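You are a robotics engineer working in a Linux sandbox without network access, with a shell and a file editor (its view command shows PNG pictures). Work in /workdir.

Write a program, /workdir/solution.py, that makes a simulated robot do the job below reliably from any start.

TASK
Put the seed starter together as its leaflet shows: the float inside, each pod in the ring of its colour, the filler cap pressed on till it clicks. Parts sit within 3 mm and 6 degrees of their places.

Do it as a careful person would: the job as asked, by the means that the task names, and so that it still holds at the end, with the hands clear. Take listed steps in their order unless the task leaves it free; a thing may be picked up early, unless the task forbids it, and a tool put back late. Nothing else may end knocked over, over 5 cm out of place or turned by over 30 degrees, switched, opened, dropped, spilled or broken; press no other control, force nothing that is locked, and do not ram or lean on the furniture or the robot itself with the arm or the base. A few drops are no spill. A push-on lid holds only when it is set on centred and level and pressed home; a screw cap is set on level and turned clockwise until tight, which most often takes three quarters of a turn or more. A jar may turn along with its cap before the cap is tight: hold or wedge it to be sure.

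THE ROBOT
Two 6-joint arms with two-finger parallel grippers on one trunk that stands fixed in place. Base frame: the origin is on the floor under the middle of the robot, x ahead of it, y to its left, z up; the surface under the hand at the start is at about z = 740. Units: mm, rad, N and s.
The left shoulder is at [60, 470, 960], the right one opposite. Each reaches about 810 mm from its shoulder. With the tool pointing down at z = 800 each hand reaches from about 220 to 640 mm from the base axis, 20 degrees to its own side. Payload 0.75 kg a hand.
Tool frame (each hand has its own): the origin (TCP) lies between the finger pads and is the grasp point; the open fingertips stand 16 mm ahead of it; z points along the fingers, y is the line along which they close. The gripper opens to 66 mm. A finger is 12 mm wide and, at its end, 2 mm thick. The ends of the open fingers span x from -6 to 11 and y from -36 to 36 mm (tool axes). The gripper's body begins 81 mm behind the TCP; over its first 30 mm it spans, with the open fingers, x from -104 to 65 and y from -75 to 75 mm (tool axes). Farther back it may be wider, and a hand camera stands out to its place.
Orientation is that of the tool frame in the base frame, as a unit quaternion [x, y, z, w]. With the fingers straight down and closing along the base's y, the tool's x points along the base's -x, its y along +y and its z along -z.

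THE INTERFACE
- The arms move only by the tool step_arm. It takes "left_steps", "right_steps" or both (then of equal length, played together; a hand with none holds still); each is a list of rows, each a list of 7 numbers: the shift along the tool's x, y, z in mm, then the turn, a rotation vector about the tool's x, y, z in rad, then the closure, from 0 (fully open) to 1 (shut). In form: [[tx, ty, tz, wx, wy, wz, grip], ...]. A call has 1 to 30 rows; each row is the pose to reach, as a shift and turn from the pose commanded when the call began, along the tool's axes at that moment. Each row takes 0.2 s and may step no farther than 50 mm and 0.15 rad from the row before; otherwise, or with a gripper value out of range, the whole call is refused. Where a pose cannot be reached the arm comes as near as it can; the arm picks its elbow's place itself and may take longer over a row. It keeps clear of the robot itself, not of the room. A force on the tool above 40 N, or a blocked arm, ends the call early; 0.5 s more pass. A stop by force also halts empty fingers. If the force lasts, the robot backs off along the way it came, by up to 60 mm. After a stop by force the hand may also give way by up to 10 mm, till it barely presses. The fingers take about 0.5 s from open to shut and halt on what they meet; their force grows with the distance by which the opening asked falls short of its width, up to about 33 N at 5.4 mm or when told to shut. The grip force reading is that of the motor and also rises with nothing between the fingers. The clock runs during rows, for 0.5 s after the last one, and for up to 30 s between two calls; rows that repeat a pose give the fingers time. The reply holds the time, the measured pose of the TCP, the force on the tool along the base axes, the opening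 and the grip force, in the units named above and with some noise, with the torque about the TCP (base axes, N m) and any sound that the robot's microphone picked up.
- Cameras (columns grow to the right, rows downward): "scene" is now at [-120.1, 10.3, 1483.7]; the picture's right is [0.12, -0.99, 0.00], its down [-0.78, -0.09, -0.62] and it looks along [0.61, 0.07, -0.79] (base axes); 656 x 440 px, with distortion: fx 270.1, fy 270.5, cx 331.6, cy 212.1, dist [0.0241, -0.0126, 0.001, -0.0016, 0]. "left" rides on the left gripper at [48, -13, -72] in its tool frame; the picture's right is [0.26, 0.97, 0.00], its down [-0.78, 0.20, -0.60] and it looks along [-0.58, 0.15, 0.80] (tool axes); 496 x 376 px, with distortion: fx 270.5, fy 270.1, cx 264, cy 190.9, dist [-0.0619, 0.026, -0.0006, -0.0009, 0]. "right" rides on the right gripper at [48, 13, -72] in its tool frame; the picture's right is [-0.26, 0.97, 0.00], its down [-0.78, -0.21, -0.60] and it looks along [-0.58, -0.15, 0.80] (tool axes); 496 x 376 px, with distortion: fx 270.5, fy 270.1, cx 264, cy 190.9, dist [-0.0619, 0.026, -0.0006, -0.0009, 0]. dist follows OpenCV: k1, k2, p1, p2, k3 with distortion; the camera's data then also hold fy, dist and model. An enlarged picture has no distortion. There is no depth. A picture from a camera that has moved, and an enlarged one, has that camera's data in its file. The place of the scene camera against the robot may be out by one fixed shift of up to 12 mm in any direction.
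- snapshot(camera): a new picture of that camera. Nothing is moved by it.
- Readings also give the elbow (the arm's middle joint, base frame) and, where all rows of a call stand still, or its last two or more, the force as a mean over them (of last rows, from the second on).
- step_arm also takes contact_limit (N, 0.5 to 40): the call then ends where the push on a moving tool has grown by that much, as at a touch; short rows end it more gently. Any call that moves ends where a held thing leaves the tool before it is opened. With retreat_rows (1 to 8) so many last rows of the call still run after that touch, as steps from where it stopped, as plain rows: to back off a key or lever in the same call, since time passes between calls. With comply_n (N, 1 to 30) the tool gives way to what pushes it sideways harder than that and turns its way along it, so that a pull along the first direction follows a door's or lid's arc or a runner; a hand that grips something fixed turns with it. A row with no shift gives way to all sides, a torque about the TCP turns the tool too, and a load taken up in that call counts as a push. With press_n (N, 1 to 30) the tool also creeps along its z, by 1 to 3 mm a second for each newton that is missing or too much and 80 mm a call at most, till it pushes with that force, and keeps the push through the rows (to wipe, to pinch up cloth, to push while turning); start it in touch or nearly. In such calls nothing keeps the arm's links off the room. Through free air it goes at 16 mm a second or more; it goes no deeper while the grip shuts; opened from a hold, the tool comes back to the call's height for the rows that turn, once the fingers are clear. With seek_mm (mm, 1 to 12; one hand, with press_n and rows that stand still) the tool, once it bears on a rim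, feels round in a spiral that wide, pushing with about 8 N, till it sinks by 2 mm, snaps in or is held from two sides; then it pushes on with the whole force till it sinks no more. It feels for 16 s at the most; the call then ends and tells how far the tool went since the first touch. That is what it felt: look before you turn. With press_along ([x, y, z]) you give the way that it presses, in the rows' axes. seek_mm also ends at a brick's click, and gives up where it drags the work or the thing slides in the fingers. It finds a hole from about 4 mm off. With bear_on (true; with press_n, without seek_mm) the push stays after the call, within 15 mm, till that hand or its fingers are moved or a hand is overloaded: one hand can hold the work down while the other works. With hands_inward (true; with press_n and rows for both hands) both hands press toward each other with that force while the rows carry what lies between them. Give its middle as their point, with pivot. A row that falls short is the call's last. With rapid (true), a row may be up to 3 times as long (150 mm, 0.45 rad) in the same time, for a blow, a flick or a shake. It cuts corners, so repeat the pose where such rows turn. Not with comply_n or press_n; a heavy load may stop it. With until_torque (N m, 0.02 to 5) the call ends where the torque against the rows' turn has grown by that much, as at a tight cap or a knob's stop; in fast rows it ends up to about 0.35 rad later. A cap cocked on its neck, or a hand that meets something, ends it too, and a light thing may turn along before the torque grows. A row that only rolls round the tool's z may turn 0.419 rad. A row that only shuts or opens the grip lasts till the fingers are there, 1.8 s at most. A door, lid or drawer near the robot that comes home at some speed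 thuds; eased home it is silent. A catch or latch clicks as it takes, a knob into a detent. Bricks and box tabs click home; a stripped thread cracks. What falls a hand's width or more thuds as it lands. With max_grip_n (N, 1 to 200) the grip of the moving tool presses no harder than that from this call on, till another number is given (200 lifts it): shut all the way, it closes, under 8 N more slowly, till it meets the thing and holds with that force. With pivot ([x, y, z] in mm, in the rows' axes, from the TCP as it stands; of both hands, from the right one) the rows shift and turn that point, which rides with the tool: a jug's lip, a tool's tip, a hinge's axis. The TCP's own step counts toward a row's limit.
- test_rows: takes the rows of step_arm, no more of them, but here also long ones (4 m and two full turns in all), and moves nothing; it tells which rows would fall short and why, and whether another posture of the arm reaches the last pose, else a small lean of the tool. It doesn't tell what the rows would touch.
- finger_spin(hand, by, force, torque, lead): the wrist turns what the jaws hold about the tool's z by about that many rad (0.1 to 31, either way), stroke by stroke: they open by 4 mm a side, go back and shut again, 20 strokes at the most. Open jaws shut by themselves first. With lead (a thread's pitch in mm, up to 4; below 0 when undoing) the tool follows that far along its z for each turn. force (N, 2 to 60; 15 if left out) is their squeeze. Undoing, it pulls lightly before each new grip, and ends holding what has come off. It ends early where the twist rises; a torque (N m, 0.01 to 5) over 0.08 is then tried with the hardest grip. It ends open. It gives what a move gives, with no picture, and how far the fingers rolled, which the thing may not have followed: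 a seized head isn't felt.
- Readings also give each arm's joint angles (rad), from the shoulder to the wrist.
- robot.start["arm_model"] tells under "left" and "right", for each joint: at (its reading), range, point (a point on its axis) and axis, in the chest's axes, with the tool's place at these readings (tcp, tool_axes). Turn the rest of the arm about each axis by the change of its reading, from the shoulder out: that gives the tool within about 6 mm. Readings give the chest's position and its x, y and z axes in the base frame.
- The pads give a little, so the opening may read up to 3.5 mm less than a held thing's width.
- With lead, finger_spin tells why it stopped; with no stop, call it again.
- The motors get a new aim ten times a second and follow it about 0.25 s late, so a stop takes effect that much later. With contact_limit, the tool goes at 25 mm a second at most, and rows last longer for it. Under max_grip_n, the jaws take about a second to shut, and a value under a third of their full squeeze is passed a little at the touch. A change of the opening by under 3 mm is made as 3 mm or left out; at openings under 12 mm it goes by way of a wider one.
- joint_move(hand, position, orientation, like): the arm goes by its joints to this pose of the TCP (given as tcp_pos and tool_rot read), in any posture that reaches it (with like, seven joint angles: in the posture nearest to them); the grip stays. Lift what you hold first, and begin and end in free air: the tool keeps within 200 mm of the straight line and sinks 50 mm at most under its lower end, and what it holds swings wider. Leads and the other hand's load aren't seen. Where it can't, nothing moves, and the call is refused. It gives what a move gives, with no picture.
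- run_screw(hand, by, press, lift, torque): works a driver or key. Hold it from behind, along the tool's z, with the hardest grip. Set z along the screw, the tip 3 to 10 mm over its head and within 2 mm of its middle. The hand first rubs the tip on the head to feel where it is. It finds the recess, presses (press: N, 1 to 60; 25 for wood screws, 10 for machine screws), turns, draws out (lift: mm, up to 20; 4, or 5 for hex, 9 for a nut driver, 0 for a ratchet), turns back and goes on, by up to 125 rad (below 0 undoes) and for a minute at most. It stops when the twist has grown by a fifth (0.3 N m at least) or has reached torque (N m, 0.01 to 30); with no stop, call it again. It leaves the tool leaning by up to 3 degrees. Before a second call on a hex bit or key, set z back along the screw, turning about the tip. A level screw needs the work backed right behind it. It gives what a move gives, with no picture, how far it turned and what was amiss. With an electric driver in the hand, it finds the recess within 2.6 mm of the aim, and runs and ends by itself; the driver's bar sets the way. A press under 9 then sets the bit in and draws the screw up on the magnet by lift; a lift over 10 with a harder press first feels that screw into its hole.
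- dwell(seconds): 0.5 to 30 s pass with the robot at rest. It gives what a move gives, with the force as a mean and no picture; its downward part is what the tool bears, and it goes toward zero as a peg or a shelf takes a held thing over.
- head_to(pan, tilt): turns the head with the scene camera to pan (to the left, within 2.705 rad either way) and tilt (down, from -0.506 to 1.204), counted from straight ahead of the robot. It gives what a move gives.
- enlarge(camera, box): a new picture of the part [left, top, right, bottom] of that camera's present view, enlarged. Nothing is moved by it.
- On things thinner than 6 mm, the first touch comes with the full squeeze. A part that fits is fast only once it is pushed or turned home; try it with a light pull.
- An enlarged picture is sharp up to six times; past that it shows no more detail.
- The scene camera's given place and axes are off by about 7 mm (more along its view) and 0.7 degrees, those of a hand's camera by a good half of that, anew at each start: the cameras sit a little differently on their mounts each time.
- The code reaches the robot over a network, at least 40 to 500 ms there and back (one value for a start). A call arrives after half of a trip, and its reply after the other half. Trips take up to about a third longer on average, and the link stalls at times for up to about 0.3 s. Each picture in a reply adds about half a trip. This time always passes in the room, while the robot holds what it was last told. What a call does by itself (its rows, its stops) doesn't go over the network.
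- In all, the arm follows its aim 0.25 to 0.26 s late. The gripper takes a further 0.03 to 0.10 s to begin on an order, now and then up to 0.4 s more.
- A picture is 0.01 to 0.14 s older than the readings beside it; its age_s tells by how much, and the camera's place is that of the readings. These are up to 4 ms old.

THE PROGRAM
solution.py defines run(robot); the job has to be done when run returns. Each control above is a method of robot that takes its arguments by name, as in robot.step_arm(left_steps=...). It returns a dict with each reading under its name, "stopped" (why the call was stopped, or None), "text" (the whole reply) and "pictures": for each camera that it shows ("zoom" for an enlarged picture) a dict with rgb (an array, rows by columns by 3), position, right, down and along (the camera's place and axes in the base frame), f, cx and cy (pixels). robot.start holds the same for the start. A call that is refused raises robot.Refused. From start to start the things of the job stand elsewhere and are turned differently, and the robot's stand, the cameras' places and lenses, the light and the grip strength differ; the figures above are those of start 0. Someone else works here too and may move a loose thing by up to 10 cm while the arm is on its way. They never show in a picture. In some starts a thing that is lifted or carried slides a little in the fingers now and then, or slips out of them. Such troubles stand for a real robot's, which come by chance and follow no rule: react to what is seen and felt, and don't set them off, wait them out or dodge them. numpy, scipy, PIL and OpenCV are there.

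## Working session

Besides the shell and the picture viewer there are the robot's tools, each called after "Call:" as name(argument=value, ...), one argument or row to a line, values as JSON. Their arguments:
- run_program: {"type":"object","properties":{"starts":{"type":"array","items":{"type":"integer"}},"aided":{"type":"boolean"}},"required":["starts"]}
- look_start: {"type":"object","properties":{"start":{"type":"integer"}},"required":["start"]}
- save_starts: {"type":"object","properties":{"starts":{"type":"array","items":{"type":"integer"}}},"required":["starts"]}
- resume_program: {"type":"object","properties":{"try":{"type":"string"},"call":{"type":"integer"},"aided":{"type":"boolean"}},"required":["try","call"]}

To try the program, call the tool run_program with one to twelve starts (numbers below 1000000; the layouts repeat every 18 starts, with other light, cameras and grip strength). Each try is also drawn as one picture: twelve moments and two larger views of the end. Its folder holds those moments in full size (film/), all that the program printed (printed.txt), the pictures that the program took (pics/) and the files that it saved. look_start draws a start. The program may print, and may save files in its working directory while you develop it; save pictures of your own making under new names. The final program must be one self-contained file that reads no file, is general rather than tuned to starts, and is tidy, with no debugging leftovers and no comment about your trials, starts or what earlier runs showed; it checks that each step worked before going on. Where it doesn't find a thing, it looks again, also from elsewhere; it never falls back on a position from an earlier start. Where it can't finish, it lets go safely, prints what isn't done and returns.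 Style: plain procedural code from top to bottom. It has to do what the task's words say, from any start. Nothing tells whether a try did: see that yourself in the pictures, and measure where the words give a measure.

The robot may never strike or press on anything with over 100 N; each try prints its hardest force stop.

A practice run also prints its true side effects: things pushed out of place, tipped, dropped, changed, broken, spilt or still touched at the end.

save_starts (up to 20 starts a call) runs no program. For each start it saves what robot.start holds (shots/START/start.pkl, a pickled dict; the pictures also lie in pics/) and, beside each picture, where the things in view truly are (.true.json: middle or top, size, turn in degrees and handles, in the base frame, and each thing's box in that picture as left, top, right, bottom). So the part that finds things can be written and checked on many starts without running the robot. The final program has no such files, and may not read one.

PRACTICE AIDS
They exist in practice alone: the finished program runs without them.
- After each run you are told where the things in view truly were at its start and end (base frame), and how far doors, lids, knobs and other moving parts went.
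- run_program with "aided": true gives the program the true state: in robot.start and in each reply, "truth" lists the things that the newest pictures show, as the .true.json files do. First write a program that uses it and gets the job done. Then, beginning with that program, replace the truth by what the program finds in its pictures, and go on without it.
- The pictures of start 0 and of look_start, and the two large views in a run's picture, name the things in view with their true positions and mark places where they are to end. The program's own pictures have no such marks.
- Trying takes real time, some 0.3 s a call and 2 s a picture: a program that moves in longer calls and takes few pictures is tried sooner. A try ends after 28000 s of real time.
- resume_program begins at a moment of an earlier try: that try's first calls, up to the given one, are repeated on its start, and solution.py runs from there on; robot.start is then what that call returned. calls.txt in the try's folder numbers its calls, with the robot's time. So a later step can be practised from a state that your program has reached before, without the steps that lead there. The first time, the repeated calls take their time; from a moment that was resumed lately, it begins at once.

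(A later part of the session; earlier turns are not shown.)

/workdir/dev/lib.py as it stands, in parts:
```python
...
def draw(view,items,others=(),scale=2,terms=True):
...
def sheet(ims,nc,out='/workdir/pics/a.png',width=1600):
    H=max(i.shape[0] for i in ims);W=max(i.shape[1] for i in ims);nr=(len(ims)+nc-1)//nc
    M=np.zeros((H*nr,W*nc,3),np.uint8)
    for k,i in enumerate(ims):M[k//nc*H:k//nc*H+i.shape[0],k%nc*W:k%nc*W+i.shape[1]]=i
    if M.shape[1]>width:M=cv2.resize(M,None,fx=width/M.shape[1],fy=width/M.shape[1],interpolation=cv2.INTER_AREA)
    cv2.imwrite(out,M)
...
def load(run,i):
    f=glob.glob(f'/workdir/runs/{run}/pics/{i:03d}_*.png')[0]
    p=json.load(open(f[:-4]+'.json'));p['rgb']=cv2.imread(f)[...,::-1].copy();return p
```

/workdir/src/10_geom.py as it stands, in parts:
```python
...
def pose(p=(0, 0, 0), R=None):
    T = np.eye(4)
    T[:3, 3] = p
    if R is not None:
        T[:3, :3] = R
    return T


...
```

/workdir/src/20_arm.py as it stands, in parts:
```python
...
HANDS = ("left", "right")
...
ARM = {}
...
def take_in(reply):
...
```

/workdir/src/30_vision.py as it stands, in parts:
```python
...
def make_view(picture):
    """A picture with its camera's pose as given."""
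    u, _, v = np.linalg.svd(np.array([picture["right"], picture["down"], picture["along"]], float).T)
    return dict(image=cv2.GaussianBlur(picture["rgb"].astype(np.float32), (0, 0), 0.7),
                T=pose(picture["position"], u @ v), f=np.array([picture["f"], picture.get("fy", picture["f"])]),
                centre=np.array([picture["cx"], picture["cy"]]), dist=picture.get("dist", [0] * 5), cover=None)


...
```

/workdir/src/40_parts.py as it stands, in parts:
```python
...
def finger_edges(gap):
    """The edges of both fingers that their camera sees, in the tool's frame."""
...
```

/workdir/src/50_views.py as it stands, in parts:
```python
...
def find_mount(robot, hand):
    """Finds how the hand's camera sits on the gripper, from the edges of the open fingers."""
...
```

View /workdir/pics/a.png

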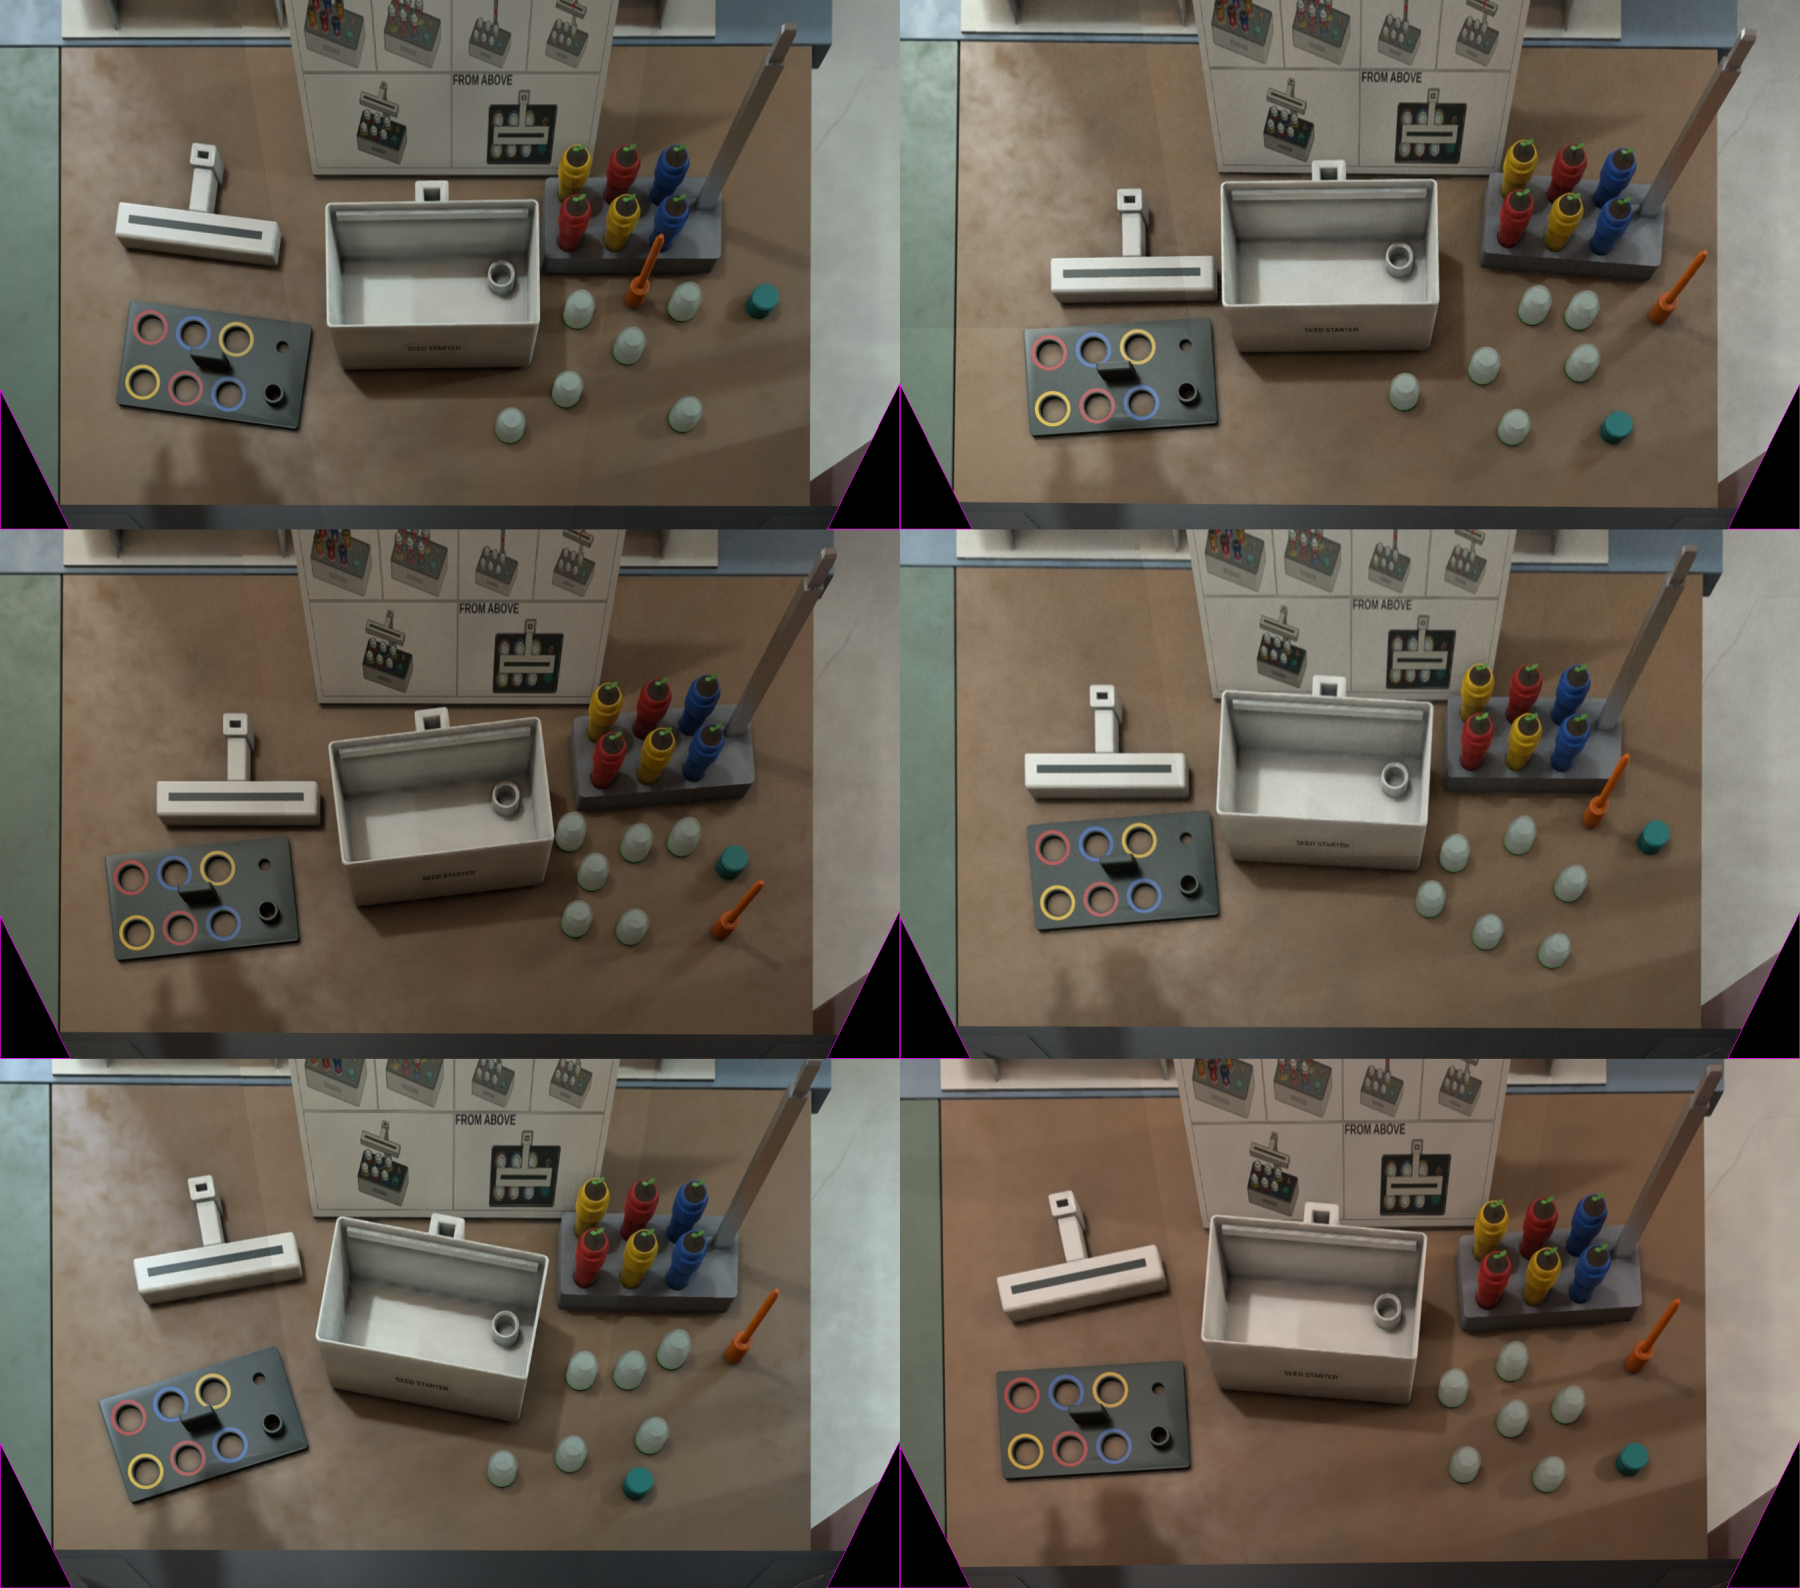

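```bash
cd /workdir; cat > /tmp/t.py <<'E'
exec(open('/workdir/dev/lib.py').read())
ims=[]
class R:
    def snapshot(s,camera):return dict(pictures={camera:s.p})
r=R()
for run,i in(('009_start8',0),('009_start8',8),('008_start6',0),('008_start6',12)):
    st,L=pickle.load(open(f'runs/{run}/log.pkl','rb'))
    rd=st if i==0 else [x[2] for x in L[:i] if 'right_tcp_pos' in x[2]][-1]
    if i:p=load(run,i)
    else:p=json.load(open(f'runs/{run}/pics/000_right.json'));p['rgb']=cv2.imread(f'runs/{run}/pics/000_right.png')[...,::-1].copy()
    for h in HANDS:ARM[h]={}
    take_in(rd);r.p=p;find_mount(r,'right');print(p['f'],p['cx'],p['cy'],ARM['right']['gap'])
    v=make_view(p);v['T']=ARM['right']['mount'];v['image']=255*(v['image']/255)**0.6;ims.append(draw(v,[(finger_edges(66),pose())],scale=1.6))
sheet(ims,2)
E
python3 /tmp/t.py
```

```text
mount right 0.9821428656578064 0.8191190361976624 [ 0.72  2.46  1.73 -0.06 -0.27 -0.18]
270.5 264.0 190.9 66.0Traceback (most recent call last):
  File "/tmp/t.py", line 12, in <module>
    take_in(rd);r.p=p;find_mount(r,'right');print(p['f'],p['cx'],p['cy'],ARM['right']['gap'])
                      ~~~~~~~~~~^^^^^^^^^^^
  File "/workdir/src/50_views.py", line 86, in find_mount
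    score = np.clip(sample(light, pixels + 4 * normals) - sample(light, pixels - 4 * normals), -1, 1).mean(axis=1)
                    ~~~~~~^^^^^^^^^^^^^^^^^^^^^^^^^^^^^
  File "/workdir/src/30_vision.py", line 156, in sample
    got = cv2.remap(image, flat[..., 0], flat[..., 1], cv2.INTER_LINEAR, borderMode=cv2.BORDER_REPLICATE)
cv2.error: OpenCV(4.12.0) /io/opencv/modules/imgproc/src/imgwarp.cpp:1703: error: (-215:Assertion failed) !_map1.empty() in function 'remap'
```

View /workdir/pics/a.png

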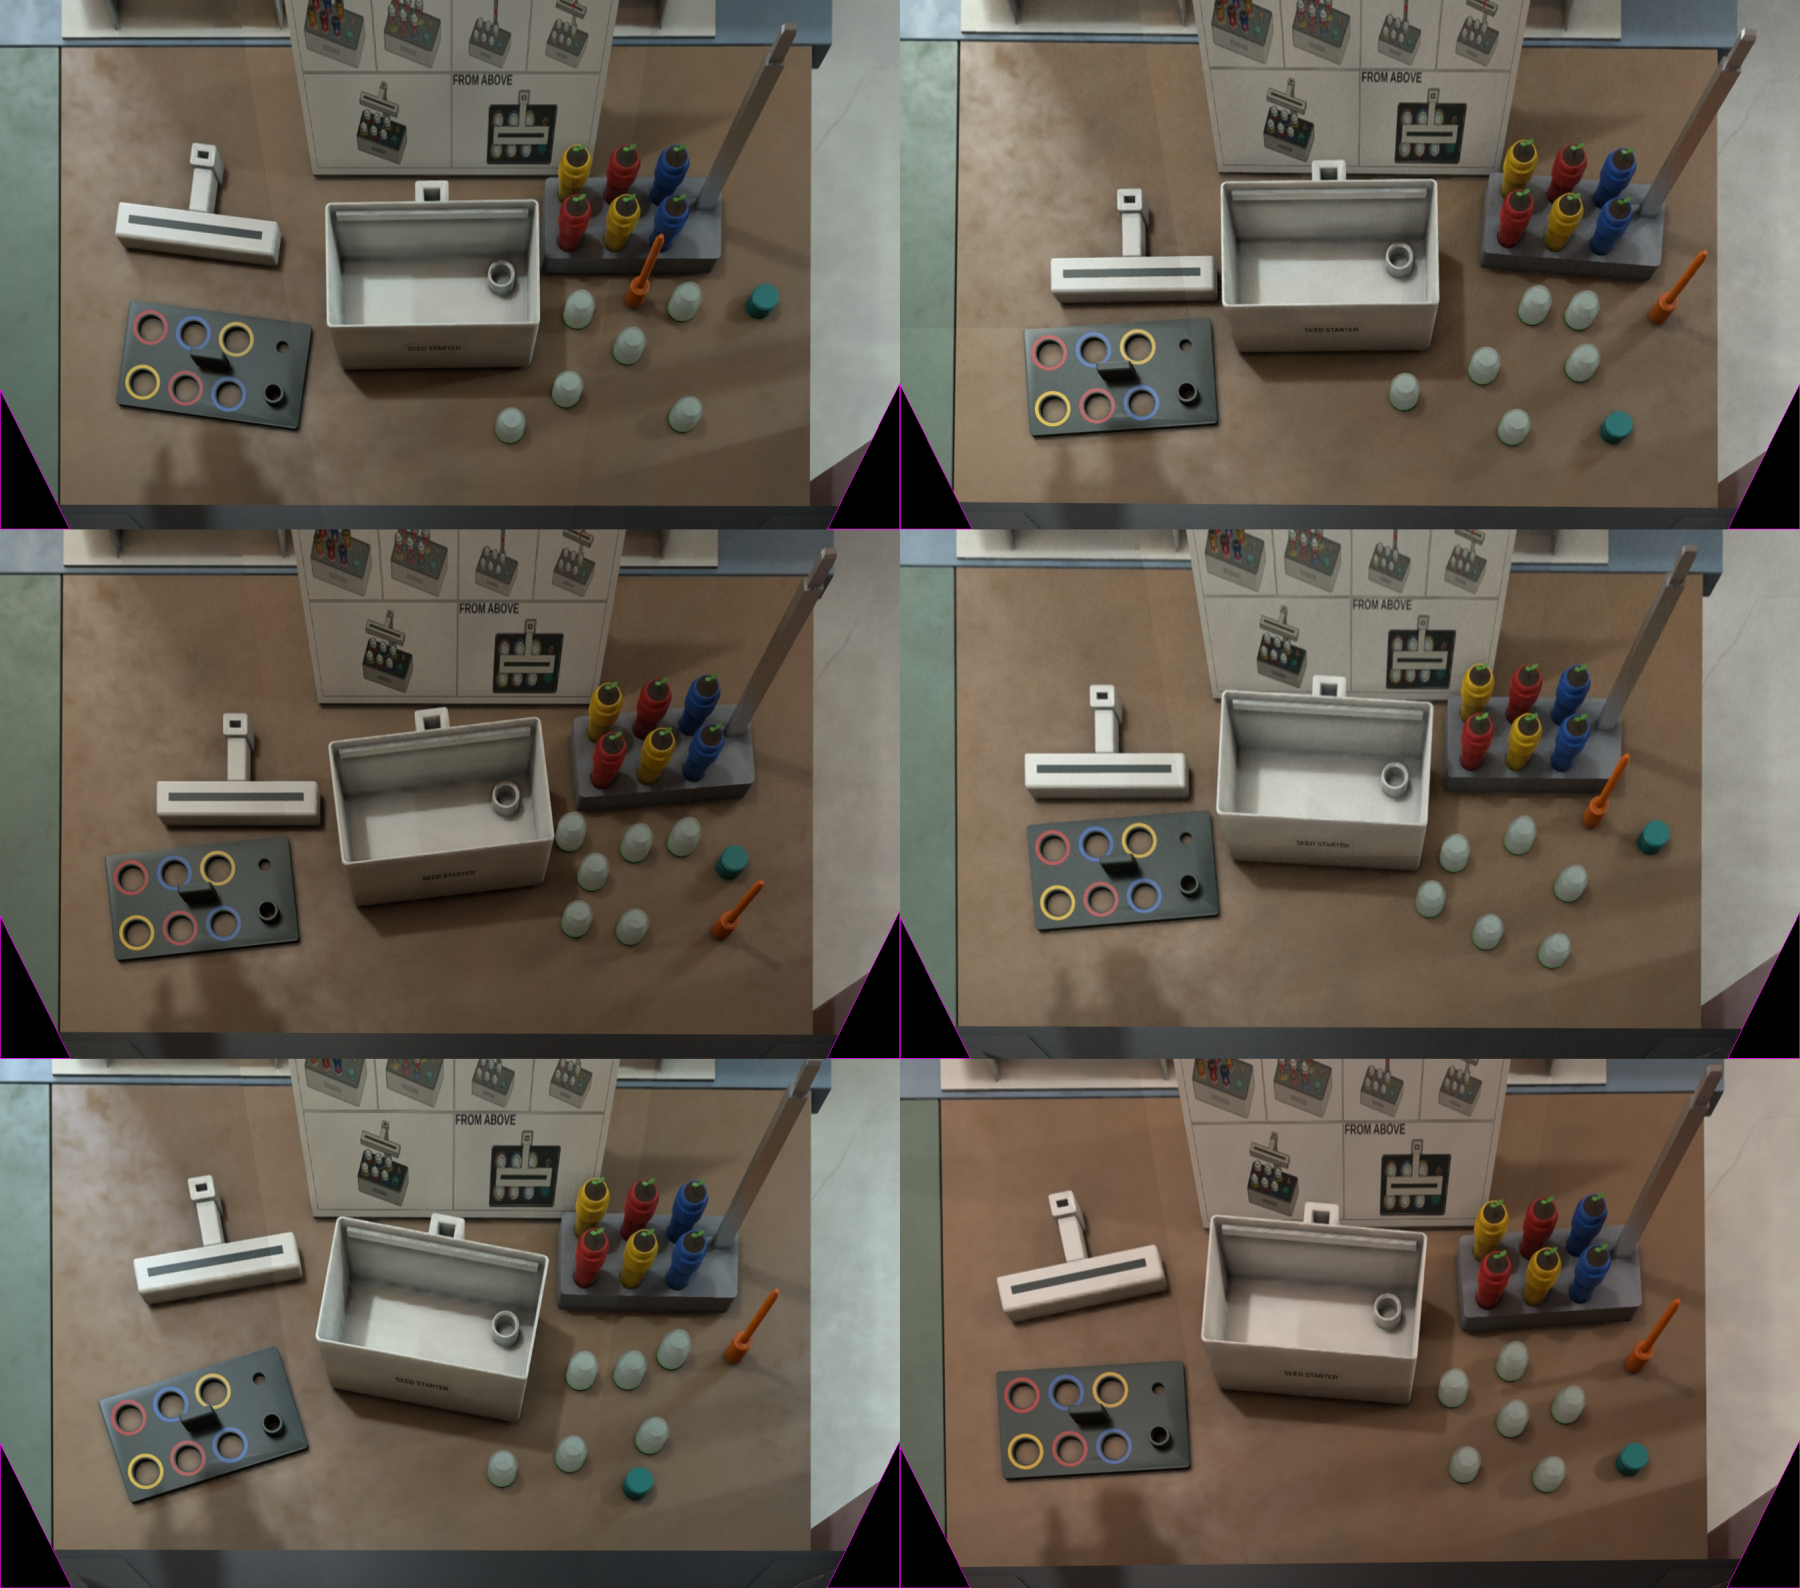

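```bash
cd /workdir; ls runs/009_start8/pics/*.png | xargs -n1 basename | tr '\n' ' '; cut -c1-40 runs/009_start8/calls.txt | tr '\n' ';'; sed -i 's/pics\/{i:03d}_\*/pics\/{i+1:03d}_*/' dev/lib.py; sed -i "s/pics\/{i+1:03d}/pics\/{i:03d}/" dev/lib.py; python3 - <<'E'
import pickle
st,L=pickle.load(open('/workdir/runs/009_start8/log.pkl','rb'))
print([(i+1,x[0],x[1].get('camera')) for i,x in enumerate(L)])
E
```

```text
000_left.png 000_right.png 000_scene.png 007_scene.png 008_left.png 009_right.png 010_zoom.png 011_zoom.png 012_zoom.png 013_zoom.png 014_zoom.png 015_zoom.png 1 0.8 s joint_move;2 1.6 s joint_move;3 5.1 s step_arm;4 7.9 s step_arm;5 9.1 s head_to;6 9.2 s snapshot;7 9.4 s snapshot;8 9.8 s snapshot;9 10.3 s enlarge;10 10.6 s enlarge;11 10.9 s enlarge;12 11.2 s enlarge;13 11.5 s enlarge;14 11.7 s enlarge;[(1, 'joint_move', None), (2, 'joint_move', None), (3, 'step_arm', None), (4, 'step_arm', None), (5, 'head_to', None), (6, 'snapshot', 'scene'), (7, 'snapshot', 'left'), (8, 'snapshot', 'right'), (9, 'enlarge', 'scene'), (10, 'enlarge', 'scene'), (11, 'enlarge', 'scene'), (12, 'enlarge', 'scene'), (13, 'enlarge', 'scene'), (14, 'enlarge', 'scene')]
```

```bash
cd /workdir; sed -i 's/pics\/{i:03d}_\*/pics\/{i+1:03d}_*/' dev/lib.py; python3 /tmp/t.py
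```

```text
mount right 0.9821428656578064 0.8191190361976624 [ 0.72  2.46  1.73 -0.06 -0.27 -0.18]
270.5 264.0 190.9 66.0
mount right 0.873630702495575 0.7285115122795105 [ 3.09  5.61 -6.87  0.17 -0.32  1.07]
270.5 264.0 190.9 66.0
mount right 0.994350254535675 0.8092390894889832 [  5.04   6.9  -11.17  -0.05   0.03  -0.29]
270.5 264.0 190.9 66.0Traceback (most recent call last):
  File "/tmp/t.py", line 9, in <module>
    if i:p=load(run,i)
           ~~~~^^^^^^^
  File "<string>", line 64, in load
IndexError: list index out of range
```

```bash
cd /workdir; ls runs/008_start6/pics/*.png | xargs -n1 basename | tr '\n' ' '; sed -i "s/('008_start6',12)/('009_start11',8)/" /tmp/t.py; python3 /tmp/t.py
```

```text
000_left.png 000_right.png 000_scene.png 007_scene.png 008_left.png 009_right.png 011_right.png 014_right.png 017_zoom.png 018_zoom.png 019_zoom.png 020_zoom.png 021_zoom.png 022_zoom.png mount right 0.9821428656578064 0.8191190361976624 [ 0.72  2.46  1.73 -0.06 -0.27 -0.18]
270.5 264.0 190.9 66.0
mount right 0.873630702495575 0.7285115122795105 [ 3.09  5.61 -6.87  0.17 -0.32  1.07]
270.5 264.0 190.9 66.0
mount right 0.994350254535675 0.8092390894889832 [  5.04   6.9  -11.17  -0.05   0.03  -0.29]
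270.5 264.0 190.9 66.0
mount right 0.883258581161499 0.7269352674484253 [-1.34  6.47 -9.87  0.21 -0.24  1.07]
270.5 264.0 190.9 66.0
```

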